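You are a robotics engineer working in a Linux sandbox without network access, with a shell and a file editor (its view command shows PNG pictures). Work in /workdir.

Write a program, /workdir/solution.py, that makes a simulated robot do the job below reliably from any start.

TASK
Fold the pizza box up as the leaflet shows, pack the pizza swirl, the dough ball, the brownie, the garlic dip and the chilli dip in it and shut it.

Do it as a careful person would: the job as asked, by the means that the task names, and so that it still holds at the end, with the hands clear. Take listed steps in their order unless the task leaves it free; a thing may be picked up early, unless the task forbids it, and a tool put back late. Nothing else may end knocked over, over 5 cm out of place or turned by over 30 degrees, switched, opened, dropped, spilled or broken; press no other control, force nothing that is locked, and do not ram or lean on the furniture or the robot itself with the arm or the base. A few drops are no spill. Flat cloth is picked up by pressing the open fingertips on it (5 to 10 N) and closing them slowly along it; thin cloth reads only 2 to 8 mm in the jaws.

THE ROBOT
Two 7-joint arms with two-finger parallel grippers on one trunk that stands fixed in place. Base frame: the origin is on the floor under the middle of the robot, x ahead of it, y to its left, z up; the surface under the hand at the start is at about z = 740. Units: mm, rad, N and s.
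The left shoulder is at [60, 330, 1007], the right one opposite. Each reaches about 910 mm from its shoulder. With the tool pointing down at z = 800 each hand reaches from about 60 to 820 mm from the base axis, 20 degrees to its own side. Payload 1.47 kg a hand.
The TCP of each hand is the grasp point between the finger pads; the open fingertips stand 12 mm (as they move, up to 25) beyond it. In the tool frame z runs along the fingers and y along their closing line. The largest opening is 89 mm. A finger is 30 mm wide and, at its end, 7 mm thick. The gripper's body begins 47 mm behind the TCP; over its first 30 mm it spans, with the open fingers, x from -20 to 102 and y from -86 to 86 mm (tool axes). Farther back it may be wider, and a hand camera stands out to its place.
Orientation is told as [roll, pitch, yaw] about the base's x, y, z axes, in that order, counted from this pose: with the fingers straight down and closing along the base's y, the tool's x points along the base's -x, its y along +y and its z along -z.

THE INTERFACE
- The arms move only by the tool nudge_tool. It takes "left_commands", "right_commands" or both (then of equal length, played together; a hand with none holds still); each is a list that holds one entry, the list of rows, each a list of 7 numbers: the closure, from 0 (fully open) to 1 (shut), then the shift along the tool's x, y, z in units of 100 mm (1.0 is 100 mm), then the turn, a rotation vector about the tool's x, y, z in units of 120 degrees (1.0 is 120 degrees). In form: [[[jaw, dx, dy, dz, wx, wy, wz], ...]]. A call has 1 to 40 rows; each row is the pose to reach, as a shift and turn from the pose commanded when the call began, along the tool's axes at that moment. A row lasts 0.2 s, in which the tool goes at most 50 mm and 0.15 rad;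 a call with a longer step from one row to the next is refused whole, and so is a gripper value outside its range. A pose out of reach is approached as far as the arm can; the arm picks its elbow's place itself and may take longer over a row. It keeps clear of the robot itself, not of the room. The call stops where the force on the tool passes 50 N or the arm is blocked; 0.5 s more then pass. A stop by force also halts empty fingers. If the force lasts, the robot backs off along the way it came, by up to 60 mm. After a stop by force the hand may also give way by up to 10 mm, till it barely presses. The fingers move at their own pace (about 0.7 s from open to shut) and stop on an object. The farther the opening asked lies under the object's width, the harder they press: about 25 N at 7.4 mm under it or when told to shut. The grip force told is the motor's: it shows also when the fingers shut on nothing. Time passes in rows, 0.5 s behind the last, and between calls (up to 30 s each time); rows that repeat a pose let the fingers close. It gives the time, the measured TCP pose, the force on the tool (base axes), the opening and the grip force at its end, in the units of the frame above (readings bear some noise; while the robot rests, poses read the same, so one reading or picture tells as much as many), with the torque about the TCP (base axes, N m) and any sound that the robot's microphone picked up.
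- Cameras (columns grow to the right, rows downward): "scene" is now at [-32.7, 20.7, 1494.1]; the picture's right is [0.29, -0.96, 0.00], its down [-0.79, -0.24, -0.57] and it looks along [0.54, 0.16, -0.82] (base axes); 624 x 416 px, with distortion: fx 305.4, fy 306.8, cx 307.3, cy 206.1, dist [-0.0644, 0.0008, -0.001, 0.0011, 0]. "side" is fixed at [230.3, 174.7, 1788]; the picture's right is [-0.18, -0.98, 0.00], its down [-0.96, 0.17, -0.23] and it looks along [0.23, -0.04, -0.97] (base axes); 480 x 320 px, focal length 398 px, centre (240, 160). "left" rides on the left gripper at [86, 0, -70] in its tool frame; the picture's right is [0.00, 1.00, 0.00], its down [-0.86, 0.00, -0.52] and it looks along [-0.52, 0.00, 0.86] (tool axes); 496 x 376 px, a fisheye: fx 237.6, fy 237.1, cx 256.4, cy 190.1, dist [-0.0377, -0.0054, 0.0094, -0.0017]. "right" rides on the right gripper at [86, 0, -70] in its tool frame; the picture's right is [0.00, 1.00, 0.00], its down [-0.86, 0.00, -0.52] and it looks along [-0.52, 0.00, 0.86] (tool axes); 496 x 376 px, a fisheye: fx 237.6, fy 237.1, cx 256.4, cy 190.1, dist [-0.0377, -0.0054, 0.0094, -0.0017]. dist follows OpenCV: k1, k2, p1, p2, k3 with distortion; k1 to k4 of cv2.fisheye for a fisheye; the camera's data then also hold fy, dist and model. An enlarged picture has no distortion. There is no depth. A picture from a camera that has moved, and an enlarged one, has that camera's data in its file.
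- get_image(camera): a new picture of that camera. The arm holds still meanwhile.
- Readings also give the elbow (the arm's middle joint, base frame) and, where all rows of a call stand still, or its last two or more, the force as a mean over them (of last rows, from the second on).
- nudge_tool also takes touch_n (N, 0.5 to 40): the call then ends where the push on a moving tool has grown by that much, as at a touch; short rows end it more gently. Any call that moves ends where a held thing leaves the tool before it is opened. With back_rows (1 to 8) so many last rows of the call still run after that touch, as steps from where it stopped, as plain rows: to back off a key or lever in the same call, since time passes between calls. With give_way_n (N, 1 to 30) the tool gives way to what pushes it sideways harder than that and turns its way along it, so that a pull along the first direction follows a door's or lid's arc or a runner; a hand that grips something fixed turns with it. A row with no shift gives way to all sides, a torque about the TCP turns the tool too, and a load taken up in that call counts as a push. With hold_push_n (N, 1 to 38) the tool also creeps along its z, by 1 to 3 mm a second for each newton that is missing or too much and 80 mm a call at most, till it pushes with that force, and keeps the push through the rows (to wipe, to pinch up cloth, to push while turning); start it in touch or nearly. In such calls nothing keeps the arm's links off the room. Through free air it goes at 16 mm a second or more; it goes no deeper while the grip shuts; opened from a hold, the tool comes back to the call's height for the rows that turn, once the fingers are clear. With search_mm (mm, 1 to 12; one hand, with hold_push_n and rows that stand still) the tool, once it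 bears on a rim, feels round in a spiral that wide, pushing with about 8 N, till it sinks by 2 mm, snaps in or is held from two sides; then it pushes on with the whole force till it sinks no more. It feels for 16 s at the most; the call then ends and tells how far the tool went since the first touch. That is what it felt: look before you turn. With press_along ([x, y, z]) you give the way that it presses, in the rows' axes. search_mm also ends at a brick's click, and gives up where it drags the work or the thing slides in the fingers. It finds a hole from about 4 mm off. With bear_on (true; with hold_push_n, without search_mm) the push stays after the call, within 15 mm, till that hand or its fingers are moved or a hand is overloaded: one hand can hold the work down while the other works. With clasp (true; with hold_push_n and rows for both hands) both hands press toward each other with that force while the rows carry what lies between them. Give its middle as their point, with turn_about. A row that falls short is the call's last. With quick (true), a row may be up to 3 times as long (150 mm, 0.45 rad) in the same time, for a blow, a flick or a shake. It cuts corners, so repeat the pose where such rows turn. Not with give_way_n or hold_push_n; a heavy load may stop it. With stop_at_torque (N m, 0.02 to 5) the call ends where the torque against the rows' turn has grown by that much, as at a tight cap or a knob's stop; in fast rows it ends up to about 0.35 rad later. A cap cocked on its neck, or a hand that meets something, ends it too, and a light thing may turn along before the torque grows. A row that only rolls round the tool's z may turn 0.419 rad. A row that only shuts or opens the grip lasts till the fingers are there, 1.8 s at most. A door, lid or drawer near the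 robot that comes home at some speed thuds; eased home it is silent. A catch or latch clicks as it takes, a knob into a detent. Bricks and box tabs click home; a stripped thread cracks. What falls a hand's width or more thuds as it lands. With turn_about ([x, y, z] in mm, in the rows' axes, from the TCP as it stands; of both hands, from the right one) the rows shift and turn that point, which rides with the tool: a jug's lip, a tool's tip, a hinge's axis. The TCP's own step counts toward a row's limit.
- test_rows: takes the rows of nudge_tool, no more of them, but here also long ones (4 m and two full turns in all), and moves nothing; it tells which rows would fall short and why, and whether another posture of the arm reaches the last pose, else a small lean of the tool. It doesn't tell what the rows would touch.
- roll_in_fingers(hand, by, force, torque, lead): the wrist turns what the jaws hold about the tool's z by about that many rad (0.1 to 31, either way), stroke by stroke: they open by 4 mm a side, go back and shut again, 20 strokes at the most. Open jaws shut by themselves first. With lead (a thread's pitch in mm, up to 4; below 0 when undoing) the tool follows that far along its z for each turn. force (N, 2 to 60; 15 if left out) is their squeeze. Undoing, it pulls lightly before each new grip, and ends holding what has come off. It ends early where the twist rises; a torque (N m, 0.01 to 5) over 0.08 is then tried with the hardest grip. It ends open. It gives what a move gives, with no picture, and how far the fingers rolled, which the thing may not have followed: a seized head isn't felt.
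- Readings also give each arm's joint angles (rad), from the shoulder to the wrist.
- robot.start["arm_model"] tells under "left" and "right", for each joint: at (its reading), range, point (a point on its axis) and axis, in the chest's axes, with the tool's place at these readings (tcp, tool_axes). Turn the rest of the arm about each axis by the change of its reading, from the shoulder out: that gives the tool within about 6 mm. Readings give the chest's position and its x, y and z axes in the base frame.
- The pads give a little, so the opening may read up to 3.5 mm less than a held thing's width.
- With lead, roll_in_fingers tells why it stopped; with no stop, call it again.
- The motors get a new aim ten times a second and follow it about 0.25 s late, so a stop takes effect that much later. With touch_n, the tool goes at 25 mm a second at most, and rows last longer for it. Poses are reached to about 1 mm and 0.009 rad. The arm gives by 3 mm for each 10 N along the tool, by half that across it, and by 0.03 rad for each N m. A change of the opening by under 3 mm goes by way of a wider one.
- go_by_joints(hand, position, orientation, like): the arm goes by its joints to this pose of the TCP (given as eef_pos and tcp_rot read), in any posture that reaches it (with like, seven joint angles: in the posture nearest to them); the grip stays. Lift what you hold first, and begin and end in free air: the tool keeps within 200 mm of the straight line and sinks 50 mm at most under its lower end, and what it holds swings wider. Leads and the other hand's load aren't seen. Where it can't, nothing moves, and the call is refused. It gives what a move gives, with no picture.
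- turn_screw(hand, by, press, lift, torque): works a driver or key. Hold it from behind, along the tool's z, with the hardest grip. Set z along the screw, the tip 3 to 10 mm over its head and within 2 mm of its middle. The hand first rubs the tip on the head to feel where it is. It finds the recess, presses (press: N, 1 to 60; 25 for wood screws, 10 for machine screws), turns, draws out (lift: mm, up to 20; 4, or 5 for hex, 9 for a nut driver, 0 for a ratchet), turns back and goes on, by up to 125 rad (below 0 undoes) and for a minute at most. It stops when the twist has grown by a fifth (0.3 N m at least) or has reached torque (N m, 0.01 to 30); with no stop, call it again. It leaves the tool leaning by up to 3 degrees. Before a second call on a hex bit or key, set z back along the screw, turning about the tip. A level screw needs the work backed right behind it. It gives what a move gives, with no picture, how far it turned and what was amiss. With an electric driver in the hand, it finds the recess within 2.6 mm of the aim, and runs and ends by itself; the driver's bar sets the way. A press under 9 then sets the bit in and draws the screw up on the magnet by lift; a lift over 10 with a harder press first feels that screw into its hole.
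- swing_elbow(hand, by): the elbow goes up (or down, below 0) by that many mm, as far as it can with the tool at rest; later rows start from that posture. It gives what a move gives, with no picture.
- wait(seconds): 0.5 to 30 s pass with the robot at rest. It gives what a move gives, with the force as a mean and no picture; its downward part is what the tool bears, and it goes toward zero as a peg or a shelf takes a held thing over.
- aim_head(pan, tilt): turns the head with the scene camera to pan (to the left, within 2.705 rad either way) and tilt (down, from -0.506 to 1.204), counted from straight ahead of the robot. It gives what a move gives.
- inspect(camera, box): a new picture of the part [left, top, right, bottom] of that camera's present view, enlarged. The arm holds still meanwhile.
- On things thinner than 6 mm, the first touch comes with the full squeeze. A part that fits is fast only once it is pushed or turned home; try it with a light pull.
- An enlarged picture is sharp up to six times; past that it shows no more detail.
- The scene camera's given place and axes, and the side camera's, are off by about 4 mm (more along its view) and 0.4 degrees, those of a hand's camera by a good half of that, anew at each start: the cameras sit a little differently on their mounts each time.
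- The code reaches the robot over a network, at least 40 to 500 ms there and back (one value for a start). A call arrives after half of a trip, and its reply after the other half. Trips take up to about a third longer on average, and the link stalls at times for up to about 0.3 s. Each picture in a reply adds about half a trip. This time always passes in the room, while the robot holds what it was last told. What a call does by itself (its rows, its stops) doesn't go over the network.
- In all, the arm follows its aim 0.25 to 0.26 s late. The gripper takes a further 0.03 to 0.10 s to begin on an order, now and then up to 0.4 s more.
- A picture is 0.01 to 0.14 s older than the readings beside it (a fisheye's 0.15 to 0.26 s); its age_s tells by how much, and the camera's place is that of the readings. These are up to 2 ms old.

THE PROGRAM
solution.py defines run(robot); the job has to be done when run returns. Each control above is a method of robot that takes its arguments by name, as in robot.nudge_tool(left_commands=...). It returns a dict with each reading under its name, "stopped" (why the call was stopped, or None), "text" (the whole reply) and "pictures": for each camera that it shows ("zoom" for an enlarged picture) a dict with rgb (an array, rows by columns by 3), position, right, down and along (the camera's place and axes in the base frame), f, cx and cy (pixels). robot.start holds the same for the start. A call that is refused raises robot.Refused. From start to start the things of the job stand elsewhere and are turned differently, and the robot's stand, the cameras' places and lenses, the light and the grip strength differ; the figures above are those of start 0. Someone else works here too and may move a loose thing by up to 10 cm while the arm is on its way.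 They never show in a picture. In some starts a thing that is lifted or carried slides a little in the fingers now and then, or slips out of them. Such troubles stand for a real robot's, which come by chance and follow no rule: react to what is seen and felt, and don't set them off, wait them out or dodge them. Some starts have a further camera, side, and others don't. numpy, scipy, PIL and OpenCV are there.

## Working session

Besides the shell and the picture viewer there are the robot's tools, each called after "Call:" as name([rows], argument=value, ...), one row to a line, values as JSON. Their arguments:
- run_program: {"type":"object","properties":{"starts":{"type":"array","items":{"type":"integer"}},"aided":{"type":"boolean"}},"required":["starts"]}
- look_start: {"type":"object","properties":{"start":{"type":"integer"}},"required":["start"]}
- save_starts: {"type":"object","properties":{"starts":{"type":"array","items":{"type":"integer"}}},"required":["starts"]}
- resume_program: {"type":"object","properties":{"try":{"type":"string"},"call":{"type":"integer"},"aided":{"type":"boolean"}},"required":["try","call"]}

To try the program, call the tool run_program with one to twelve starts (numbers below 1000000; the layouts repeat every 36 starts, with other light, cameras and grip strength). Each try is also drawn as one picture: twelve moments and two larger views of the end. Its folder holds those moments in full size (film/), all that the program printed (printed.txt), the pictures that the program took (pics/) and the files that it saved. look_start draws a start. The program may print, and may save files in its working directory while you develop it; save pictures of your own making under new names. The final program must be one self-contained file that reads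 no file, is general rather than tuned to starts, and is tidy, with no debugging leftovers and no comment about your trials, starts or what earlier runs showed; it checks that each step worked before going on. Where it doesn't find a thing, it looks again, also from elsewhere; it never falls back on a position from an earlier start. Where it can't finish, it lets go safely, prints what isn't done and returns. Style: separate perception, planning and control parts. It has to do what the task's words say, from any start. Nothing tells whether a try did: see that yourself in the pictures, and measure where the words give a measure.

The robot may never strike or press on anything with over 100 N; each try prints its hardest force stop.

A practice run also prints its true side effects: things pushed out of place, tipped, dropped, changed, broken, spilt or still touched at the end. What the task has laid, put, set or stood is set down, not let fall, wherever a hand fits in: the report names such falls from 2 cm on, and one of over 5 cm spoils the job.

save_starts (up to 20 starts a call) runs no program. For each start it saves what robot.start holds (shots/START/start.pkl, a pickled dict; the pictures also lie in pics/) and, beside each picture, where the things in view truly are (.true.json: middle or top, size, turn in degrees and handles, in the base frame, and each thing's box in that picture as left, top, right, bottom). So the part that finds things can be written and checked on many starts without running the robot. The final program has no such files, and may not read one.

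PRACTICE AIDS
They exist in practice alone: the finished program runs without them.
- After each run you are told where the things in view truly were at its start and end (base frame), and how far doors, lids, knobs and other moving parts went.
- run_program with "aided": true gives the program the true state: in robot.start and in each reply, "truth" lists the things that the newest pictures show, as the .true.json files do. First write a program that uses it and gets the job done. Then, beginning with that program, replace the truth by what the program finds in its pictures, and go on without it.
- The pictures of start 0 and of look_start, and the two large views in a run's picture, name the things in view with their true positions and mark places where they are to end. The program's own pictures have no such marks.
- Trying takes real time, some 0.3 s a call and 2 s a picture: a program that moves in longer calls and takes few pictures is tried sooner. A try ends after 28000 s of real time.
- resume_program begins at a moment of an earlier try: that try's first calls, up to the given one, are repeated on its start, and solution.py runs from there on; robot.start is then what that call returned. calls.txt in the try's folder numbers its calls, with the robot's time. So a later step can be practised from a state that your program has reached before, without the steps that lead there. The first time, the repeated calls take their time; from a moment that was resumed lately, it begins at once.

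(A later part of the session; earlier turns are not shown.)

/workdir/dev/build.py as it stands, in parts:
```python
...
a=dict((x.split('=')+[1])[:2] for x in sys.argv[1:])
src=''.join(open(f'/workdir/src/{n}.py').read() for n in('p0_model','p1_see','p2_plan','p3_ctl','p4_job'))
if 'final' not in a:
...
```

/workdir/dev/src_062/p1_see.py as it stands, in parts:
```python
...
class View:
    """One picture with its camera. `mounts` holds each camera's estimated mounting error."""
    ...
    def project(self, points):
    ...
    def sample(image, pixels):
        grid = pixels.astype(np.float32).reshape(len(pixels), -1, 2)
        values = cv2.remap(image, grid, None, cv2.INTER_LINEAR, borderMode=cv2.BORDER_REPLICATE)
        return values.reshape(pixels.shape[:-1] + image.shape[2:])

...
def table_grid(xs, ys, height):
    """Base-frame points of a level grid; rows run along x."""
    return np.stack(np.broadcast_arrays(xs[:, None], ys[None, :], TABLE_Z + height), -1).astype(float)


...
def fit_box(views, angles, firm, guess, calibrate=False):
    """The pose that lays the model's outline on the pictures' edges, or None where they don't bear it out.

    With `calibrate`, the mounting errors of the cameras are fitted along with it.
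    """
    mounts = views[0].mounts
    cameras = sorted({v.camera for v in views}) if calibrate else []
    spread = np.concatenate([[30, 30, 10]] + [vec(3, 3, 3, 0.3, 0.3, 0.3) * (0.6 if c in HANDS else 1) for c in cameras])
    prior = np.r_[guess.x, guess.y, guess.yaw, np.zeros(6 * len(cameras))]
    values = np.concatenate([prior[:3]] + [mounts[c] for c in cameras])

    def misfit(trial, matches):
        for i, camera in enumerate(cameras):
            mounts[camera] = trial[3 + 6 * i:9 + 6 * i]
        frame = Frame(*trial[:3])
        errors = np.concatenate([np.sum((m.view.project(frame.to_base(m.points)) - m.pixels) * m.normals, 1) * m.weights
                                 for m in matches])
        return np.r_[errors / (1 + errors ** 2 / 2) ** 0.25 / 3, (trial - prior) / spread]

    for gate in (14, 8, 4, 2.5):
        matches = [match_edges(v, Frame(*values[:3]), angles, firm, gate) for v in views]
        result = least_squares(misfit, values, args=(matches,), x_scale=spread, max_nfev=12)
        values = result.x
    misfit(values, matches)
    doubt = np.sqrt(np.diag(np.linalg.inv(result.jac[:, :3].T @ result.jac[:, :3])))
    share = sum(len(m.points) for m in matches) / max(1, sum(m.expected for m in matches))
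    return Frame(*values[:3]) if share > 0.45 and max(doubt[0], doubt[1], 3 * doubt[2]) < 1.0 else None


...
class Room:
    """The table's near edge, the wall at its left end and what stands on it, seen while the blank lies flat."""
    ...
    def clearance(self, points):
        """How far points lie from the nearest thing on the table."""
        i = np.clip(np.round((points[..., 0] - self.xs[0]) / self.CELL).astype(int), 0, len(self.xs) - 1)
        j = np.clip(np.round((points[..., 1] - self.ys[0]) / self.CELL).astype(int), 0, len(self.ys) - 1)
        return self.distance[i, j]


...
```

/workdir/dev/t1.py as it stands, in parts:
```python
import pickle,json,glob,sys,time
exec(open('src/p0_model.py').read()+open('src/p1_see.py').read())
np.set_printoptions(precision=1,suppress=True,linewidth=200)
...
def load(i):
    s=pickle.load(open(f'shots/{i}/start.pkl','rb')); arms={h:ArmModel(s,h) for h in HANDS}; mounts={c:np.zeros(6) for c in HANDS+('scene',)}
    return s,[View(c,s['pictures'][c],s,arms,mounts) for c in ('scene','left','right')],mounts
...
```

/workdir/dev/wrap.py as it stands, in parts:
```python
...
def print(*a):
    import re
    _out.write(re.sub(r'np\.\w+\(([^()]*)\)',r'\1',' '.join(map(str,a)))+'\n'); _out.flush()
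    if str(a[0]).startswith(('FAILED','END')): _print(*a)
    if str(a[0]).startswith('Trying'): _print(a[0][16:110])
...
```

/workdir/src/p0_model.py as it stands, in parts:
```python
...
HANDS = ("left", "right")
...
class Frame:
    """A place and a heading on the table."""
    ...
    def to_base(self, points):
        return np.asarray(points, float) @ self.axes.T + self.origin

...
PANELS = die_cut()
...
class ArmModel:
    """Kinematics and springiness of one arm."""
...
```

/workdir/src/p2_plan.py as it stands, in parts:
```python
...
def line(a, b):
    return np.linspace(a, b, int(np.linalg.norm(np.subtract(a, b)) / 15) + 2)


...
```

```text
pack the pizza swirl: left hand out of reach, approached as far as the arm can: row 20 (row 20
pack the pizza swirl: left hand out of reach, approached as far as the arm can: row 4 (row 4: 
pack the pizza swirl: left hand out of reach, approached as far as the arm can: row 2 (row 2: 
pack the pizza swirl: left hand out of reach, approached as far as the arm can: row 2 (row 2: 
FAILED call 392 Trouble('left hand out of reach, approached as far as the arm can: row 2 (row 2: the arm is stretched; short by 7.0 mm and 0.0 rad)') @ perform:1345 > back_out:1366 > back_out:1215 > move:1136 > check_arrival:1147 Fs=90 Ns=90 Ffe=90 Nfe=90 Fbe=91 Nbe=90 f1=90 f2=90 f3=90 k1=22 k2=4 k3=51 Fw=96 Nw=88

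start 25: the program ran to its end; ended at 405 s after 241 calls; force stops 0; side effects: none; picture: runs/067_start25/film.png
truly, at the start (base frame, mm): pizza box middle [652.0, 48.0, 741.0], turned 146.0 degrees; pizza swirl middle [769.0, 455.0, 761.0], turned -79.0 degrees; pizza box inside top [651.0, 47.0, 743.0], turned 146.0 degrees; dough ball middle [676.0, 436.0, 764.0], turned -39.0 degrees; brownie middle [583.0, 418.0, 760.0], turned -71.0 degrees; garlic dip middle [738.0, 369.0, 762.0], turned 101.0 degrees; chilli dip middle [644.0, 350.0, 762.0], turned 121.0 degrees; pizza box right back ear middle [485.0, 14.0, 741.0], turned to 0.0 degrees (shut 90.0, open 0.0); pizza box back wall middle [582.0, -53.0, 741.0], turned to -0.0 degrees (shut 90.0, open 0.0); pizza box right lid wing middle [425.0, -93.0, 741.0], turned to 0.0 degrees (shut 90.0, open 0.0); pizza box right side middle [554.0, 115.0, 741.0], turned to 0.0 degrees (shut 90.0, open 0.0); pizza box lid middle [516.0, -151.0, 741.0], turned to -0.0 degrees (shut 90.0, open 0.0); pizza box left back ear middle [680.0, -119.0, 741.0], turned to 0.0 degrees (shut 90.0, open 0.0); pizza box left lid wing middle [603.0, -215.0, 741.0], turned to 0.0 degrees (shut 90.0, open 0.0); pizza box lid flap middle [452.0, -244.0, 741.0], turned to 0.0 degrees (shut 90.0, open 0.0); pizza box left side middle [749.0, -18.0, 741.0], turned to -0.0 degrees (shut 90.0, open 0.0)
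truly, at the end (base frame, mm): pizza box middle [519.0, 89.0, 741.0], turned -180.0 degrees; pizza swirl middle [769.0, 457.0, 761.0], turned -81.0 degrees; pizza box inside top [519.0, 87.0, 743.0], turned -180.0 degrees; dough ball middle [675.0, 441.0, 764.0], turned -40.0 degrees; brownie middle [582.0, 425.0, 760.0], turned -72.0 degrees; garlic dip middle [736.0, 372.0, 762.0], turned 100.0 degrees; chilli dip middle [641.0, 356.0, 762.0], turned 120.0 degrees; pizza box inner wall middle [518.0, 239.0, 806.0], turned to 18.2 degrees (shut 90.0, open 0.0); pizza box wall top middle [518.0, 227.0, 779.0], turned to 8.1 degrees (shut 90.0, open 0.0); pizza box front wall middle [518.0, 205.0, 759.0], turned to 41.7 degrees (shut 90.0, open 0.0); pizza box right back ear middle [455.0, -5.0, 770.0], turned to 89.3 degrees (shut 90.0, open 0.0); pizza box left front ear middle [582.0, 181.0, 770.0], turned to 91.4 degrees (shut 90.0, open 0.0); pizza box right side middle [425.0, 88.0, 768.0], turned to 85.6 degrees (shut 90.0, open 0.0); pizza box left back ear middle [583.0, -5.0, 770.0], turned to 88.2 degrees (shut 90.0, open 0.0); pizza box left side middle [612.0, 89.0, 768.0], turned to 86.1 degrees (shut 90.0, open 0.0); pizza box back wall middle [519.0, -35.0, 741.0], turned to 0.0 degrees (shut 90.0, open 0.0)
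truly, parts that move: pizza box right back ear turns from 90 (shut) to 0 (open) degrees: 0 at the start, -52.4 to 152 on the way, 89.3 at the end; pizza box back wall turns from 90 (shut) to 0 (open) degrees: -0 at the start, -0 to 0.2 on the way, 0 at the end; pizza box right lid wing turns from 90 (shut) to 0 (open) degrees: 0 at the start, 0 to 0.4 on the way, 0.3 at the end; pizza box right side turns from 90 (shut) to 0 (open) degrees: 0 at the start, -1.7 to 152.9 on the way, 85.6 at the end; pizza box lid turns from 90 (shut) to 0 (open) degrees: -0 at the start, -0.2 to -0 on the way, -0 at the end; pizza box left back ear turns from 90 (shut) to 0 (open) degrees: 0 at the start, -68.4 to 153.9 on the way, 88.2 at the end; pizza box left lid wing turns from 90 (shut) to 0 (open) degrees: 0 at the start, 0 to 0.1 on the way, 0.1 at the end; pizza box lid flap turns from 90 (shut) to 0 (open) degrees: 0 at the start, 0 to 0 on the way, 0 at the end
fold up the front wall: stopped in row 4 (left hand): the arm was blocked (forearm on somethin
lock the front wall over the ears: stopped in row 12 (left hand): the arm was blocked (forearm
lock the front wall over the ears: stopped in row 7 (left hand): the arm was blocked (hand on 
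lock the front wall over the ears: stopped in row 5 (left hand): the arm was blocked (forearm 
lock the front wall over the ears: stopped in row 6 (left hand): the arm was blocked (forearm 
FAILED call 236 Trouble('stopped in row 4 (left hand): the arm was blocked; the commanded pose is now the measured one') @ perform:1345 > back_out:1366 > back_out:1215 > move:1129 Fs=86 Ns=86 Ffe=91 Nfe=88 Fbe=88 Nbe=89 f1=42 f2=8 f3=18

start 21: the program ran to its end; ended at 704 s after 363 calls; force stops 5, the hardest at 50 N; side effects: none; picture: runs/067_start21/film.png
truly, at the start (base frame, mm): pizza box middle [412.0, 179.0, 741.0], turned -158.0 degrees; pizza swirl middle [345.0, 471.0, 761.0], turned 104.0 degrees; pizza box inside top [413.0, 177.0, 743.0], turned -158.0 degrees; dough ball middle [437.0, 494.0, 764.0], turned 144.0 degrees; brownie middle [529.0, 518.0, 760.0], turned 112.0 degrees; garlic dip middle [371.0, 558.0, 762.0], turned -76.0 degrees; chilli dip middle [464.0, 582.0, 762.0], turned -56.0 degrees; pizza box back wall middle [459.0, 65.0, 742.0], turned to 0.0 degrees (shut 90.0, open 0.0); pizza box left back ear middle [568.0, 111.0, 741.0], turned to 0.0 degrees (shut 90.0, open 0.0); pizza box right back ear middle [350.0, 20.0, 741.0], turned to 0.0 degrees (shut 90.0, open 0.0); pizza box lid middle [505.0, -44.0, 742.0], turned to 0.5 degrees (shut 90.0, open 0.0); white serving board middle [427.0, 533.0, 745.0], turned -76.0 degrees; pizza box left side middle [521.0, 224.0, 741.0], turned to 0.0 degrees (shut 90.0, open 0.0); pizza box left lid wing middle [606.0, -6.0, 742.0], turned to -0.0 degrees (shut 90.0, open 0.0); pizza box right side middle [303.0, 134.0, 741.0], turned to 0.0 degrees (shut 90.0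, open 0.0); pizza box right lid wing middle [406.0, -89.0, 742.0], turned to -0.0 degrees (shut 90.0, open 0.0)
truly, at the end (base frame, mm): pizza box middle [483.0, 263.0, 741.0], turned 171.0 degrees; pizza swirl middle [344.0, 474.0, 761.0], turned 104.0 degrees; pizza box inside top [483.0, 261.0, 743.0], turned 171.0 degrees; dough ball middle [436.0, 497.0, 764.0], turned 144.0 degrees; brownie middle [528.0, 519.0, 760.0], turned 112.0 degrees; garlic dip middle [371.0, 561.0, 762.0], turned -76.0 degrees; chilli dip middle [464.0, 584.0, 762.0], turned -56.0 degrees; pizza box back wall middle [463.0, 141.0, 742.0], turned to 0.0 degrees (shut 90.0, open 0.0); pizza box left back ear middle [529.0, 161.0, 768.0], turned to 89.9 degrees (shut 90.0, open 0.0); pizza box right back ear middle [407.0, 182.0, 768.0], turned to 93.6 degrees (shut 90.0, open 0.0); pizza box lid middle [444.0, 25.0, 742.0], turned to 0.4 degrees (shut 90.0, open 0.0); pizza box left lid wing middle [550.0, 4.0, 743.0], turned to 1.5 degrees (shut 90.0, open 0.0); pizza box right lid wing middle [337.0, 38.0, 743.0], turned to 1.0 degrees (shut 90.0, open 0.0); yellow cloth middle [368.0, -254.0, 760.0]; red-striped towel middle [509.0, -189.0, 756.0]; pizza box left side middle [573.0, 248.0, 768.0], turned to 90.1 degrees (shut 90.0, open 0.0)
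truly, parts that move: pizza box back wall turns from 90 (shut) to 0 (open) degrees: 0 at the start, -0.1 to 0.6 on the way, 0 at the end; pizza box left back ear turns from 90 (shut) to 0 (open) degrees: 0 at the start, -68 to 153.1 on the way, 89.9 at the end; pizza box right back ear turns from 90 (shut) to 0 (open) degrees: 0 at the start, -53.1 to 159.3 on the way, 93.6 at the end; pizza box lid turns from 90 (shut) to 0 (open) degrees: 0.5 at the start, 0 to 0.5 on the way, 0.4 at the end; pizza box left side turns from 90 (shut) to 0 (open) degrees: 0 at the start, 0 to 157.8 on the way, 90.1 at the end; pizza box left lid wing turns from 90 (shut) to 0 (open) degrees: -0 at the start, -0 to 2.6 on the way, 1.5 at the end; pizza box right side turns from 90 (shut) to 0 (open) degrees: 0 at the start, 0 to 153.1 on the way, 90.2 at the end; pizza box right lid wing turns from 90 (shut) to 0 (open) degrees: -0 at the start, -0 to 1 on the way, 1 at the end
get the lid's edge off the table: stopped in row 3 (left hand): the force on the tool passed i
get the lid's edge off the table: stopped in row 6 (left hand): the force on the tool passed i
get the lid's edge off the table: stopped in row 6 (left hand): the force on the tool passed i
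get the lid's edge off the table: stopped in row 3 (left hand): the force on the tool passed i
FAILED call 357 Trouble('stopped in row 4 (left hand): the force on the tool passed its limit at 50 N (the readings are from after the stop); the commanded pose is now the measured one') @ perform:1351 > lift_flap:1564 > lift:1478 > hold:1460 > hold_down:1200 > press:1193 > move:1129 Fs=90 Ns=90 Ffe=90 Nfe=90 Fbe=90 Nbe=94 f1=90 f2=92 f3=88 k3=1 Fw=2 Nw=1

start 13: the program ran to its end; ended at 606 s after 334 calls; force stops 2, the hardest at 50 N; side effects: yellow cloth was pushed out of place; picture: runs/067_start13/film.png
truly, at the start (base frame, mm): pizza box middle [413.0, 51.0, 741.0], turned 167.0 degrees; pizza swirl middle [550.0, 451.0, 761.0], turned -101.0 degrees; pizza box inside top [413.0, 49.0, 743.0], turned 167.0 degrees; dough ball middle [456.0, 468.0, 764.0], turned -61.0 degrees; brownie middle [363.0, 486.0, 760.0], turned -93.0 degrees; garlic dip middle [489.0, 383.0, 762.0], turned 79.0 degrees; chilli dip middle [395.0, 401.0, 762.0], turned 99.0 degrees; pizza box left side middle [528.0, 24.0, 741.0], turned to -0.0 degrees (shut 90.0, open 0.0); white serving board middle [449.0, 429.0, 745.0], turned 79.0 degrees; pizza box front wall middle [441.0, 171.0, 742.0], turned to 0.1 degrees (shut 90.0, open 0.0); pizza box back wall middle [385.0, -69.0, 742.0], turned to 0.0 degrees (shut 90.0, open 0.0); pizza box left front ear middle [556.0, 144.0, 742.0], turned to 0.1 degrees (shut 90.0, open 0.0); pizza box left back ear middle [501.0, -95.0, 742.0], turned to 0.0 degrees (shut 90.0, open 0.0); pizza box wall top middle [448.0, 200.0, 742.0], turned to -0.0 degrees (shut 90.0, open 0.0); pizza box right side middle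 [298.0, 77.0, 741.0], turned to 0.0 degrees (shut 90.0, open 0.0); pizza box inner wall middle [454.0, 229.0, 742.0], turned to -0.0 degrees (shut 90.0, open 0.0)
truly, at the end (base frame, mm): pizza box middle [407.0, 131.0, 741.0], turned 168.0 degrees; pizza swirl middle [550.0, 451.0, 761.0], turned -101.0 degrees; pizza box inside top [407.0, 129.0, 743.0], turned 168.0 degrees; dough ball middle [456.0, 468.0, 764.0], turned -61.0 degrees; brownie middle [363.0, 486.0, 760.0], turned -93.0 degrees; garlic dip middle [489.0, 383.0, 762.0], turned 79.0 degrees; chilli dip middle [395.0, 401.0, 762.0], turned 99.0 degrees; pizza box right back ear middle [327.0, 53.0, 768.0], turned to 91.4 degrees (shut 90.0, open 0.0); pizza box left back ear middle [448.0, 26.0, 768.0], turned to 88.1 degrees (shut 90.0, open 0.0); pizza box back wall middle [381.0, 10.0, 742.0], turned to 0.1 degrees (shut 90.0, open 0.0); pizza box lid middle [356.0, -105.0, 744.0], turned to 1.5 degrees (shut 90.0, open 0.0); yellow cloth middle [342.0, -280.0, 754.0]; pizza box right lid wing middle [250.0, -86.0, 745.0], turned to 1.2 degrees (shut 90.0, open 0.0); pizza box left lid wing middle [461.0, -131.0, 745.0], turned to 0.7 degrees (shut 90.0, open 0.0); pizza box right side middle [318.0, 150.0, 768.0], turned to 90.1 degrees (shut 90.0, open 0.0); pizza box left side middle [497.0, 112.0, 768.0], turned to 90.1 degrees (shut 90.0, open 0.0)
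truly, parts that move: pizza box left side turns from 90 (shut) to 0 (open) degrees: -0 at the start, -0 to 157.4 on the way, 90.1 at the end; pizza box front wall turns from 90 (shut) to 0 (open) degrees: 0.1 at the start, -0.1 to 90.5 on the way, 89.5 at the end; pizza box back wall turns from 90 (shut) to 0 (open) degrees: 0 at the start, -0.1 to 0.5 on the way, 0.1 at the end; pizza box left front ear turns from 90 (shut) to 0 (open) degrees: 0.1 at the start, -66.6 to 160.9 on the way, 89.6 at the end; pizza box left back ear turns from 90 (shut) to 0 (open) degrees: 0 at the start, -66.6 to 151.3 on the way, 88.1 at the end; pizza box wall top turns from 90 (shut) to 0 (open) degrees: -0 at the start, -0 to 96.9 on the way, 91.6 at the end; pizza box right side turns from 90 (shut) to 0 (open) degrees: 0 at the start, 0 to 154.4 on the way, 90.1 at the end; pizza box inner wall turns from 90 (shut) to 0 (open) degrees: -0 at the start, -0 to 110.3 on the way, 87.6 at the end
get the lid's edge off the table: the flap's edge is not on the pad
get the lid's edge off the table: stopped in row 5 (left hand): the force on the tool passed i
get the lid's edge off the table: stopped in row 5 (left hand): the force on the tool passed i
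get the lid's edge off the table: the flap's edge is not on the pad
FAILED call 327 Trouble("the flap's edge is not on the pad") @ perform:1351 > lift_flap:1564 > lift:1491 Fs=90 Ns=90 Ffe=90 Nfe=90 Fbe=88 Nbe=91 f1=90 f2=92 f3=88 k3=2 Nw=1

start 26: the program ran to its end; ended at 640 s after 368 calls; force stops 6, the hardest at 50 N; side effects: red towel was pushed out of place; picture: runs/067_start26/film.png
truly, at the start (base frame, mm): pizza box middle [418.0, 114.0, 741.0], turned -169.0 degrees; pizza swirl middle [321.0, 450.0, 761.0], turned 83.0 degrees; pizza box inside top [419.0, 112.0, 743.0], turned -169.0 degrees; dough ball middle [415.0, 439.0, 764.0], turned 123.0 degrees; brownie middle [509.0, 427.0, 760.0], turned 91.0 degrees; garlic dip middle [377.0, 522.0, 762.0], turned -97.0 degrees; chilli dip middle [472.0, 510.0, 762.0], turned -77.0 degrees; pizza box back wall middle [442.0, -7.0, 741.0], turned to -0.0 degrees (shut 90.0, open 0.0); pizza box left side middle [534.0, 136.0, 741.0], turned to 0.0 degrees (shut 90.0, open 0.0); pizza box left back ear middle [557.0, 16.0, 741.0], turned to 0.0 degrees (shut 90.0, open 0.0); pizza box right side middle [302.0, 91.0, 741.0], turned to 0.0 degrees (shut 90.0, open 0.0); white serving board middle [420.0, 478.0, 745.0], turned -97.0 degrees; pizza box front wall middle [395.0, 235.0, 741.0], turned to -0.0 degrees (shut 90.0, open 0.0); pizza box right back ear middle [326.0, -29.0, 741.0], turned to 0.0 degrees (shut 90.0, open 0.0); pizza box inner wall middle [384.0, 293.0, 741.0], turned to -0.0 degrees (shut 90.0, open 0.0); pizza box left front ear middle [511.0, 256.0, 741.0], turned to -0.0 degrees (shut 90.0, open 0.0)
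truly, at the end (base frame, mm): pizza box middle [436.0, 170.0, 744.0], turned 176.0 degrees; pizza swirl middle [321.0, 450.0, 761.0], turned 83.0 degrees; pizza box inside top [436.0, 168.0, 746.0], turned 176.0 degrees; dough ball middle [415.0, 439.0, 764.0], turned 123.0 degrees; brownie middle [509.0, 427.0, 760.0], turned 91.0 degrees; garlic dip middle [377.0, 522.0, 762.0], turned -97.0 degrees; chilli dip middle [472.0, 510.0, 762.0], turned -77.0 degrees; pizza box back wall middle [428.0, 47.0, 745.0], turned to 10.0 degrees (shut 90.0, open 0.0); pizza box lid middle [420.0, -70.0, 755.0], turned to -4.2 degrees (shut 90.0, open 0.0); pizza box right back ear middle [367.0, 81.0, 769.0], turned to 91.6 degrees (shut 90.0, open 0.0); pizza box left back ear middle [492.0, 72.0, 769.0], turned to 90.4 degrees (shut 90.0, open 0.0); red-striped towel middle [461.0, -85.0, 754.0]; pizza box right lid wing middle [312.0, -66.0, 756.0], turned to 0.9 degrees (shut 90.0, open 0.0); pizza box left lid wing middle [527.0, -81.0, 755.0], turned to -1.1 degrees (shut 90.0, open 0.0); pizza box lid flap middle [413.0, -178.0, 775.0], turned to 32.3 degrees (shut 90.0, open 0.0); pizza box right side middle [344.0, 175.0, 771.0], turned to 88.9 degrees (shut 90.0, open 0.0)
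truly, parts that move: pizza box back wall turns from 90 (shut) to 0 (open) degrees: -0 at the start, -0.6 to 15.9 on the way, 10 at the end; pizza box left side turns from 90 (shut) to 0 (open) degrees: 0 at the start, 0 to 158.1 on the way, 88.9 at the end; pizza box left back ear turns from 90 (shut) to 0 (open) degrees: 0 at the start, -68.3 to 156.4 on the way, 90.4 at the end; pizza box right side turns from 90 (shut) to 0 (open) degrees: 0 at the start, 0 to 154.4 on the way, 88.9 at the end; pizza box front wall turns from 90 (shut) to 0 (open) degrees: -0 at the start, -0.1 to 90.5 on the way, 89.5 at the end; pizza box right back ear turns from 90 (shut) to 0 (open) degrees: 0 at the start, -57.5 to 159.1 on the way, 91.6 at the end; pizza box inner wall turns from 90 (shut) to 0 (open) degrees: -0 at the start, -0 to 121.4 on the way, 95 at the end; pizza box left front ear turns from 90 (shut) to 0 (open) degrees: -0 at the start, -68.4 to 151.6 on the way, 89.6 at the end
get the lid's edge off the table: stopped in row 7 (left hand): the force on the tool passed i
fold up the far wing: stopped in row 11 (left hand): the force on the tool passed its limit at
fold up the far wing: stopped in row 2 (left hand): the force on the tool passed its limit at 
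fold up the far wing: stopped in row 5 (left hand): the force on the tool passed its limit at 
fold up the far wing: stopped in row 6 (left hand): the force on the tool passed its limit at 
FAILED call 361 Trouble('stopped in row 6 (left hand): the force on the tool passed its limit at 50 N (the readings are from after the stop); the commanded pose is now the measured one') @ perform:1351 > fold:1499 > lift:1487 > lift_edge:1248 > move:1129 Fs=89 Ns=89 Ffe=90 Nfe=90 Fbe=90 Nbe=92 f1=90 f2=84 f3=95 k1=10 k2=-6 k3=32 Fw=-3 Nw=1

start 7: the program ran to its end; ended at 772 s after 393 calls; force stops 2, the hardest at 56 N; side effects: none; picture: runs/067_start7/film.png
truly, at the start (base frame, mm): pizza box middle [382.0, 185.0, 741.0], turned -177.0 degrees; pizza swirl middle [353.0, 442.0, 761.0], turned 89.0 degrees; pizza box inside top [382.0, 183.0, 743.0], turned -177.0 degrees; dough ball middle [448.0, 440.0, 764.0], turned 129.0 degrees; brownie middle [543.0, 438.0, 760.0], turned 97.0 degrees; garlic dip middle [402.0, 519.0, 762.0], turned -91.0 degrees; chilli dip middle [498.0, 517.0, 762.0], turned -71.0 degrees; pizza box left back ear middle [506.0, 68.0, 741.0], turned to 0.0 degrees (shut 90.0, open 0.0); pizza box back wall middle [388.0, 61.0, 741.0], turned to -0.0 degrees (shut 90.0, open 0.0); pizza box left lid wing middle [501.0, -55.0, 741.0], turned to 0.0 degrees (shut 90.0, open 0.0); pizza box lid middle [393.0, -56.0, 741.0], turned to 0.0 degrees (shut 90.0, open 0.0); pizza box left side middle [500.0, 190.0, 741.0], turned to 0.0 degrees (shut 90.0, open 0.0); white serving board middle [449.0, 480.0, 745.0], turned -91.0 degrees; pizza box right back ear middle [270.0, 57.0, 741.0], turned to 0.0 degrees (shut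 90.0, open 0.0); pizza box right lid wing middle [286.0, -65.0, 741.0], turned to 0.0 degrees (shut 90.0, open 0.0); pizza box inner wall middle [374.0, 367.0, 741.0], turned to -0.0 degrees (shut 90.0, open 0.0)
truly, at the end (base frame, mm): pizza box middle [442.0, 166.0, 741.0], turned 174.0 degrees; pizza swirl middle [353.0, 442.0, 761.0], turned 89.0 degrees; pizza box inside top [442.0, 164.0, 743.0], turned 174.0 degrees; dough ball middle [448.0, 440.0, 764.0], turned 129.0 degrees; brownie middle [543.0, 438.0, 760.0], turned 97.0 degrees; garlic dip middle [402.0, 519.0, 762.0], turned -91.0 degrees; chilli dip middle [498.0, 517.0, 762.0], turned -71.0 degrees; pizza box lid middle [419.0, -63.0, 796.0], turned to 2.9 degrees (shut 90.0, open 0.0); pizza box left lid wing middle [504.0, -67.0, 817.0], turned to 95.1 degrees (shut 90.0, open 0.0); pizza box back wall middle [430.0, 45.0, 751.0], turned to 20.5 degrees (shut 90.0, open 0.0); pizza box left back ear middle [495.0, 67.0, 769.0], turned to 90.2 degrees (shut 90.0, open 0.0); pizza box right back ear middle [371.0, 81.0, 769.0], turned to 92.3 degrees (shut 90.0, open 0.0); pizza box lid flap middle [409.0, -152.0, 854.0], turned to 51.7 degrees (shut 90.0, open 0.0); pizza box right lid wing middle [311.0, -55.0, 798.0], turned to 0.5 degrees (shut 90.0, open 0.0); yellow cloth middle [368.0, -354.0, 760.0]; pizza box left side middle [534.0, 157.0, 768.0], turned to 88.9 degrees (shut 90.0, open 0.0)
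truly, parts that move: pizza box left back ear turns from 90 (shut) to 0 (open) degrees: 0 at the start, -65 to 155 on the way, 90.2 at the end; pizza box back wall turns from 90 (shut) to 0 (open) degrees: -0 at the start, -0.1 to 22 on the way, 20.5 at the end; pizza box left lid wing turns from 90 (shut) to 0 (open) degrees: 0 at the start, 0 to 162.4 on the way, 95.1 at the end; pizza box lid turns from 90 (shut) to 0 (open) degrees: 0 at the start, -0.2 to 20.7 on the way, 2.9 at the end; pizza box left side turns from 90 (shut) to 0 (open) degrees: 0 at the start, 0 to 156.9 on the way, 88.9 at the end; pizza box right back ear turns from 90 (shut) to 0 (open) degrees: 0 at the start, -59.2 to 158 on the way, 92.3 at the end; pizza box right lid wing turns from 90 (shut) to 0 (open) degrees: 0 at the start, 0 to 0.5 on the way, 0.5 at the end; pizza box inner wall turns from 90 (shut) to 0 (open) degrees: -0 at the start, -0 to 120.2 on the way, 94.7 at the end
fold up the near wing: the near wing's edge is not on the pad
fold up the near wing: stopped in row 21 (right hand): the force on the tool passed its limit 
fold up the near wing: stopped in row 21 (right hand): the force on the tool passed its limit 
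fold up the near wing: right hand out of reach, approached as far as the arm can: row 1 (row 1
FAILED call 386 Trouble('right hand out of reach, approached as far as the arm can: row 2 (row 2: joint 3, 7 at its end (1 is at the shoulder); short by 6.0 mm and 0.017 rad)') @ perform:1351 > fold:1500 > bend_over:1280 > move:1136 > check_arrival:1147 Fs=89 Ns=89 Ffe=90 Nfe=90 Fbe=90 Nbe=92 f1=90 f2=84 f3=95 k1=21 k2=1 k3=52 Fw=95

start 28: the program ran to its end; ended at 852 s after 503 calls; force stops 1, the hardest at 50 N; side effects: none; picture: runs/067_start28/film.png
truly, at the start (base frame, mm): pizza box middle [416.0, 133.0, 741.0], turned 163.0 degrees; pizza swirl middle [339.0, 503.0, 761.0], turned 72.0 degrees; pizza box inside top [415.0, 132.0, 743.0], turned 163.0 degrees; dough ball middle [429.0, 475.0, 764.0], turned 112.0 degrees; brownie middle [520.0, 446.0, 760.0], turned 80.0 degrees; garlic dip middle [407.0, 563.0, 762.0], turned -108.0 degrees; chilli dip middle [498.0, 534.0, 762.0], turned -88.0 degrees; pizza box left back ear middle [493.0, -18.0, 741.0], turned to 0.0 degrees (shut 90.0, open 0.0); pizza box left side middle [529.0, 99.0, 741.0], turned to -0.0 degrees (shut 90.0, open 0.0); pizza box back wall middle [380.0, 16.0, 741.0], turned to -0.0 degrees (shut 90.0, open 0.0); white serving board middle [441.0, 513.0, 745.0], turned -108.0 degrees; pizza box left lid wing middle [447.0, -132.0, 741.0], turned to 0.0 degrees (shut 90.0, open 0.0); pizza box lid middle [345.0, -97.0, 741.0], turned to 0.0 degrees (shut 90.0, open 0.0); pizza box left front ear middle [565.0, 216.0, 741.0], turned to -0.0 degrees (shut 90.0, open 0.0); pizza box front wall middle [452.0, 251.0, 741.0], turned to -0.0 degrees (shut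 90.0, open 0.0); pizza box right back ear middle [267.0, 51.0, 741.0], turned to 0.0 degrees (shut 90.0, open 0.0)
truly, at the end (base frame, mm): pizza box middle [413.0, 189.0, 741.0], turned 180.0 degrees; pizza swirl middle [446.0, 153.0, 754.0], turned 41.0 degrees; pizza box inside top [413.0, 187.0, 743.0], turned 180.0 degrees; dough ball middle [379.0, 154.0, 757.0], turned 92.0 degrees; brownie middle [416.0, 222.0, 753.0], turned 90.0 degrees; garlic dip middle [362.0, 224.0, 755.0], turned -141.0 degrees; chilli dip middle [465.0, 222.0, 755.0], turned -113.0 degrees; pizza box wall top middle [413.0, 282.0, 795.0], turned to 82.0 degrees (shut 90.0, open 0.0); pizza box front wall middle [413.0, 286.0, 768.0], turned to 89.6 degrees (shut 90.0, open 0.0); pizza box inner wall middle [413.0, 279.0, 769.0], turned to 98.1 degrees (shut 90.0, open 0.0); pizza box lid flap middle [413.0, 275.0, 767.0], turned to 84.8 degrees (shut 90.0, open 0.0); pizza box left front ear middle [475.0, 282.0, 768.0], turned to 89.6 degrees (shut 90.0, open 0.0); pizza box right front ear middle [351.0, 282.0, 768.0], turned to 89.6 degrees (shut 90.0, open 0.0); pizza box back wall middle [413.0, 91.0, 768.0], turned to 87.7 degrees (shut 90.0, open 0.0); pizza box right back ear middle [351.0, 96.0, 768.0], turned to 89.7 degrees (shut 90.0, open 0.0); pizza box left back ear middle [475.0, 96.0, 768.0], turned to 89.7 degrees (shut 90.0, open 0.0)
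truly, parts that move: pizza box left back ear turns from 90 (shut) to 0 (open) degrees: 0 at the start, -64.2 to 152.2 on the way, 89.7 at the end; pizza box left side turns from 90 (shut) to 0 (open) degrees: -0 at the start, -0 to 156.6 on the way, 88.9 at the end; pizza box back wall turns from 90 (shut) to 0 (open) degrees: -0 at the start, -0.1 to 90.5 on the way, 87.7 at the end; pizza box left lid wing turns from 90 (shut) to 0 (open) degrees: 0 at the start, 0 to 162.6 on the way, 94 at the end; pizza box lid turns from 90 (shut) to 0 (open) degrees: 0 at the start, -0.2 to 93.9 on the way, 93.9 at the end; pizza box left front ear turns from 90 (shut) to 0 (open) degrees: -0 at the start, -64.3 to 154.1 on the way, 89.6 at the end; pizza box front wall turns from 90 (shut) to 0 (open) degrees: -0 at the start, -0.1 to 90.5 on the way, 89.6 at the end; pizza box right back ear turns from 90 (shut) to 0 (open) degrees: 0 at the start, -61.6 to 155.3 on the way, 89.7 at the end
fold up the near wing: stopped in row 21 (right hand): the force on the tool passed its limit 
END t=852 Fs=89 Ns=89 Ffe=90 Nfe=90 Fbe=90 Nbe=90 f1=90 f2=82 f3=98 k1=88 k2=94 k3=85 Fw=94 Nw=93
```

```bash
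cd /workdir; for s in 21 13 26 34; do echo "#### $s"; grep -E "^==|place|Trying|!!" runs/067_start$s/out.txt | cut -c1-170 | sed -n '2,40p' | grep -vE "^== (2|3|4|5|6|7) " ; done; ls runs/067_start21/film
```

```text
#### 21
== 1 fold up the far side (call 16, t=20, real 107)
   place -30 [405. 225.   4.] 4
   place -14 [375. 220. -12.] 4
== 8 lock the front wall over the ears (call 248, t=484, real 1391)
== 9 get the lid's edge off the table (call 270, t=534, real 1553)
Trying again to get the lid's edge off the table: stopped in row 3 (left hand): the force on the tool passed its limit at 50 N (the readings are from after the stop); the
   place -8 [485. 265.  -8.] 12
Trying again to get the lid's edge off the table: stopped in row 6 (left hand): the force on the tool passed its limit at 50 N (the readings are from after the stop); the
Trying again to get the lid's edge off the table: stopped in row 6 (left hand): the force on the tool passed its limit at 50 N (the readings are from after the stop); the
Trying again to get the lid's edge off the table: stopped in row 3 (left hand): the force on the tool passed its limit at 50 N (the readings are from after the stop); the
#### 13
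== 1 fold up the far side (call 16, t=17, real 93)
   place -42 [400. 130.   0.] 16
== 8 lock the front wall over the ears (call 177, t=341, real 996)
== 9 get the lid's edge off the table (call 200, t=388, real 1161)
   place -22 [400. 165.  -8.] 16
Trying again to get the lid's edge off the table: the flap's edge is not on the pad
Trying again to get the lid's edge off the table: stopped in row 5 (left hand): the force on the tool passed its limit at 50 N (the readings are from after the stop); the
Trying again to get the lid's edge off the table: stopped in row 5 (left hand): the force on the tool passed its limit at 50 N (the readings are from after the stop); the
Trying again to get the lid's edge off the table: the flap's edge is not on the pad
#### 26
   !! 1 perform>raise_elbows left hand out of reach, approached as far as the arm can: row 1
== 1 fold up the far side (call 17, t=17, real 96)
   place -11 [415. 165.  -8.] 16
== 8 lock the front wall over the ears (call 177, t=327, real 1008)
== 9 get the lid's edge off the table (call 200, t=371, real 1148)
Trying again to get the lid's edge off the table: stopped in row 7 (left hand): the force on the tool passed its limit at 50 N (the readings are from after the stop); the
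== 10 fold up the back wall (call 245, t=442, real 1462)
== 11 fold up the far wing (call 269, t=487, real 1683)
Trying again to fold up the far wing: stopped in row 11 (left hand): the force on the tool passed its limit at 50 N (the readings are from after the stop); the commanded 
Trying again to fold up the far wing: stopped in row 2 (left hand): the force on the tool passed its limit at 50 N (the readings are from after the stop); the commanded p
Trying again to fold up the far wing: stopped in row 5 (left hand): the force on the tool passed its limit at 50 N (the readings are from after the stop); the commanded p
Trying again to fold up the far wing: stopped in row 6 (left hand): the force on the tool passed its limit at 50 N (the readings are from after the stop); the commanded p
#### 34
== 1 fold up the far side (call 16, t=16, real 92)
   place -54 [390.  30.   0.] 4
   !! 102 d>lift>hold>hover>raise_elbows left hand out of reach, approached as far as the arm can: row 1
   !! 191 perform>raise_elbows left hand out of reach, approached as far as the arm can: row 1
== 8 lock the front wall over the ears (call 210, t=371, real 1186)
== 9 get the lid's edge off the table (call 231, t=412, real 1334)
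   place -28 [455. 275.   0.] 16
== 10 fold up the back wall (call 264, t=472, real 1528)
== 11 fold up the far wing (call 288, t=517, real 1649)
== 12 fold up the flap (call 319, t=572, real 1798)
== 13 fold up the near wing (call 330, t=591, real 1852)
== 14 pack the pizza swirl (call 351, t=630, real 1939)
   place -167 [640.  20.   0.] 4
   !! 385 perform>pack left hand out of reach, approached as far as the arm can: row 20 (row 20: the arm is stretched; short by 25.0 mm and 0.052 rad)
Trying again to pack the pizza swirl: left hand out of reach, approached as far as the arm can: row 20 (row 20: the arm is stretched; short by 25.0 mm and 0.052 rad)
   !! 389 perform>back_out>back_out left hand out of reach, approached as far as the arm can: row 4 (row 4: the arm is stretched; short by 6.0 mm and 0.0 rad)
Trying again to pack the pizza swirl: left hand out of reach, approached as far as the arm can: row 4 (row 4: the arm is stretched; short by 6.0 mm and 0.0 rad)
   !! 390 perform>back_out>back_out left hand out of reach, approached as far as the arm can: row 2 (row 2: the arm is stretched; short by 8.0 mm and 0.0 rad)
Trying again to pack the pizza swirl: left hand out of reach, approached as far as the arm can: row 2 (row 2: the arm is stretched; short by 8.0 mm and 0.0 rad)
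   !! 391 perform>back_out>back_out left hand out of reach, approached as far as the arm can: row 2 (row 2: the arm is stretched; short by 10.0 mm and 0.0 rad)
Trying again to pack the pizza swirl: left hand out of reach, approached as far as the arm can: row 2 (row 2: the arm is stretched; short by 10.0 mm and 0.0 rad)
   !! 392 perform>back_out>back_out left hand out of reach, approached as far as the arm can: row 2 (row 2: the arm is stretched; short by 7.0 mm and 0.0 rad)
   !! 396 back_out>back_out left hand out of reach, approached as far as the arm can: row 2 (row 2: the arm is stretched; short by 9.0 mm and 0.0 rad)
00_0s.png
01_16s.png
02_60s.png
03_86s.png
04_113s.png
05_165s.png
06_209s.png
07_303s.png
08_385s.png
09_480s.png
10_664s.png
11_704s.png
```

View /workdir/runs/067_start21/film.png

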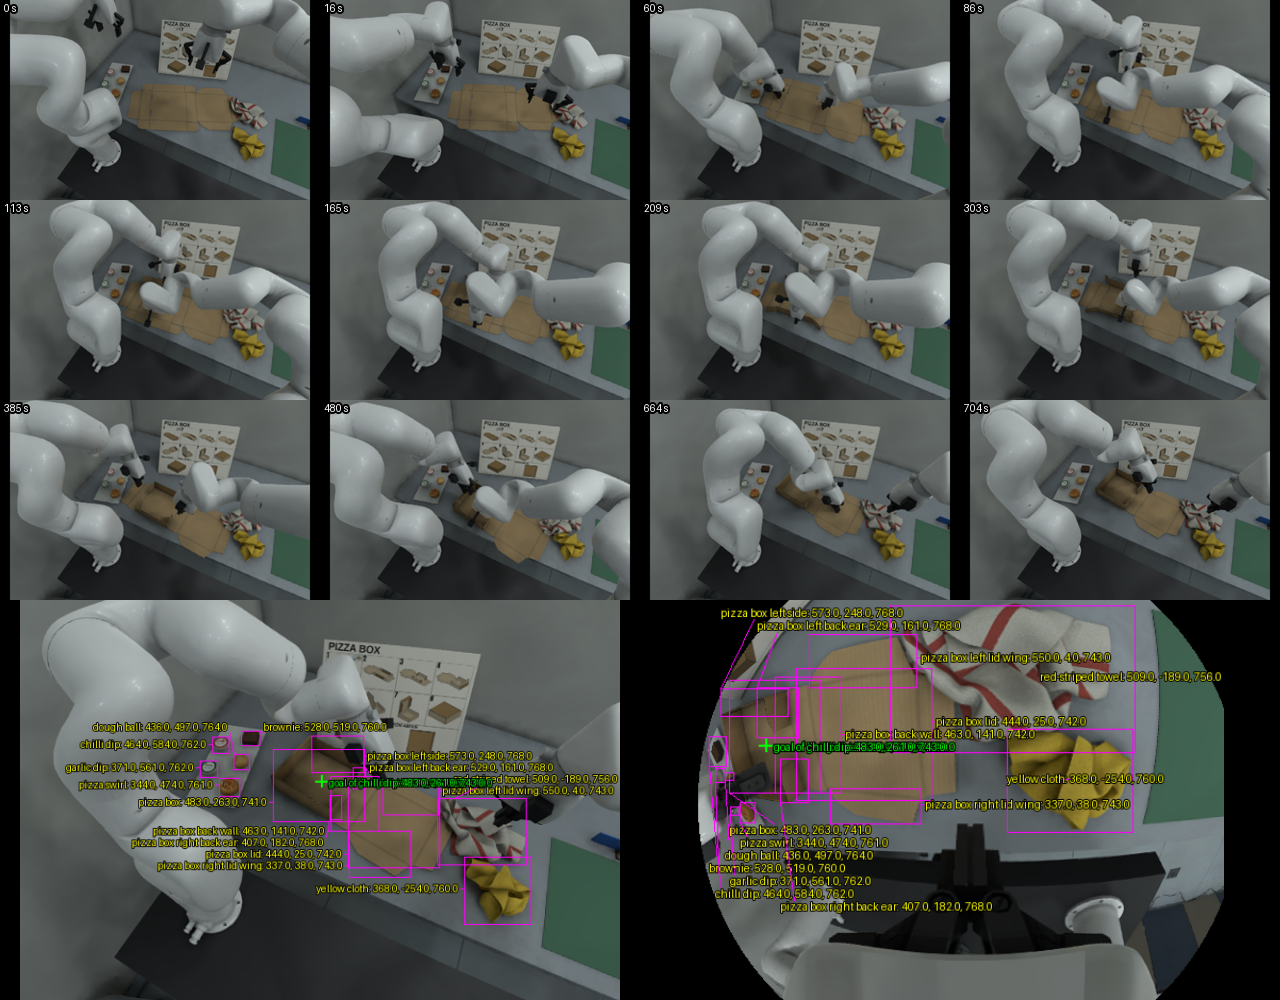

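```bash
cd /workdir; ls shots | head -50 | tr '\n' ' '; python - <<'E'
import json,glob,pickle
for s in (13,21,26,34,7):
    seen={}
    for f in glob.glob(f'shots/{s}/pics/*.true.json'):
        d=json.load(open(f))
        for t in (d if isinstance(d,list) else d.get('things',d)):
            seen[t['name']]=t
    print(s,{k:(v.get('centre') or v.get('middle'),v.get('size')) for k,v in seen.items() if not any(w in k for w in('pizza','dip','brownie','dough'))})
    L=pickle.load(open(f'runs/067_start{s}/looks.pkl','rb'))
    last=None
    for l in L:
        c={k:tuple(round(x) for x in v['centre']) for k,v in l['truth'].items() if 'cloth' in k or 'towel' in k}
        b=l['truth']['pizza box']
        if last is None or any(k not in last or max(abs(a-b_) for a,b_ in zip(c[k],last[k]))>3 for k in c):
            print('   ',l['n'],[round(x) for x in b['centre']],round(b['yaw']),c); last=c
E
```

```text
0 1 10 11 12 13 14 15 16 17 18 19 2 20 21 22 23 24 25 26 27 28 29 3 30 31 32 33 34 35 4 5 6 7 8 9 13 {'white serving board': ([449.0, 429.0, 745.0], [145.0, 300.0, 10.0])}
    20 [413, 51, 741] 167 {}
    205 [400, 130, 741] 179 {'yellow cloth': (366, -292, 755), 'red-striped towel': (493, -315, 758)}
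    212 [401, 166, 741] 172 {'yellow cloth': (356, -279, 755), 'red-striped towel': (493, -315, 758)}
    239 [401, 162, 741] 171 {'yellow cloth': (355, -275, 754), 'red-striped towel': (493, -315, 758)}
    253 [403, 152, 742] 170 {'yellow cloth': (352, -279, 753), 'red-striped towel': (493, -315, 758)}
    324 [408, 130, 742] 167 {'yellow cloth': (344, -290, 752), 'red-striped towel': (493, -315, 758)}
21 {'white serving board': ([427.0, 533.0, 745.0], [145.0, 300.0, 10.0])}
    20 [412, 179, 741] -158 {}
    275 [378, 218, 741] 170 {'yellow cloth': (367, -255, 760)}
    286 [376, 217, 741] 169 {'yellow cloth': (367, -255, 760), 'red-striped towel': (473, -196, 758)}
    303 [487, 265, 741] 172 {'yellow cloth': (368, -254, 760), 'red-striped towel': (510, -189, 757)}
26 {'white serving board': ([420.0, 478.0, 745.0], [145.0, 300.0, 10.0])}
    21 [418, 114, 741] -169 {}
    205 [420, 164, 741] 175 {'red-striped towel': (460, -291, 758), 'yellow cloth': (318, -354, 760)}
    269 [420, 163, 741] 175 {'red-striped towel': (454, -280, 762), 'yellow cloth': (318, -354, 760)}
    276 [420, 164, 741] 175 {'red-striped towel': (443, -86, 766), 'yellow cloth': (318, -354, 760)}
    289 [421, 163, 753] 177 {'red-striped towel': (448, -90, 752), 'yellow cloth': (318, -354, 760)}
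    306 [430, 164, 754] 175 {'red-striped towel': (451, -88, 747), 'yellow cloth': (318, -354, 760)}
    329 [433, 164, 749] 175 {'red-striped towel': (456, -89, 753), 'yellow cloth': (318, -354, 760)}
    359 [434, 168, 759] 176 {'red-striped towel': (458, -88, 746), 'yellow cloth': (318, -354, 760)}
34 {'white serving board': ([460.0, 601.0, 745.0], [145.0, 300.0, 10.0])}
    20 [552, 252, 741] 155 {}
    169 [391, 29, 742] 179 {'red-striped towel': (590, -220, 759)}
    236 [392, 30, 741] 180 {'red-striped towel': (590, -220, 759), 'yellow cloth': (429, -343, 759)}
    248 [456, 271, 741] -180 {'red-striped towel': (590, -220, 759), 'yellow cloth': (460, -222, 757)}
7 {'white serving board': ([449.0, 480.0, 745.0], [145.0, 300.0, 10.0])}
    24 [382, 185, 741] -177 {}
    204 [442, 166, 741] 174 {'yellow cloth': (368, -354, 760)}
    213 [442, 165, 742] 174 {'yellow cloth': (368, -354, 760), 'red-striped towel': (540, -320, 759)}
```

```bash
cd /workdir; cat > dev/rect2.py <<'E'
import sys,pickle,numpy as np,cv2
src=''.join(open('/workdir/src/'+f).read() for f in('p0_model.py','p1_see.py','p2_plan.py'));exec(src)
import zlib
def rect(run,step=1):
    st=pickle.loads(zlib.decompress(open(f'/workdir/runs/{run}/state_{step}.bin','rb').read()))
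    return st
tiles=[]
for run in sys.argv[1:]:
    st=rect(run); s=run.split('start')[1]
    start=pickle.load(open(f'/workdir/shots/{s}/start.pkl','rb'))
    arms={h:ArmModel(start,h) for h in HANDS}
    v=View('scene',start['pictures']['scene'],start,arms,{'scene':np.zeros(6)})
    xs,ys=np.arange(900,150,-2.0),np.arange(760,-520,-2.0)
    g=table_grid(xs,ys,5)
    im=np.clip(v.sample(v.rgb,v.project(g))*1.5,0,255).astype(np.uint8)[...,::-1].copy()
    r=Room.__new__(Room); r.__dict__=st['room']
    m=(r.clearance(g)<=0).astype(np.uint8)
    cs,_=cv2.findContours(m,cv2.RETR_LIST,cv2.CHAIN_APPROX_NONE); cv2.drawContours(im,cs,-1,(0,0,255),1)
    f=Frame(*st['frame'])
    for p in PANELS.values():
        q=f.to_base(np.c_[p.outline,np.zeros(len(p.outline))]); cv2.polylines(im,[np.c_[(760-q[:,1])/2,(900-q[:,0])/2].round().astype(np.int32)],True,(0,255,0),1)
    cv2.line(im,(int((760-r.wall)/2),0),(int((760-r.wall)/2),400),(255,0,0),1)
    cv2.putText(im,run,(5,15),0,.5,(255,255,255)); tiles.append(im)
while len(tiles)%2: tiles.append(tiles[0]*0)
cv2.imwrite('/workdir/v.png',np.vstack([np.hstack(tiles[i:i+2]) for i in range(0,len(tiles),2)]))
E
python dev/rect2.py 067_start13 067_start21 067_start26 067_start34 067_start25 067_start7
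```

```text
(no output)
```

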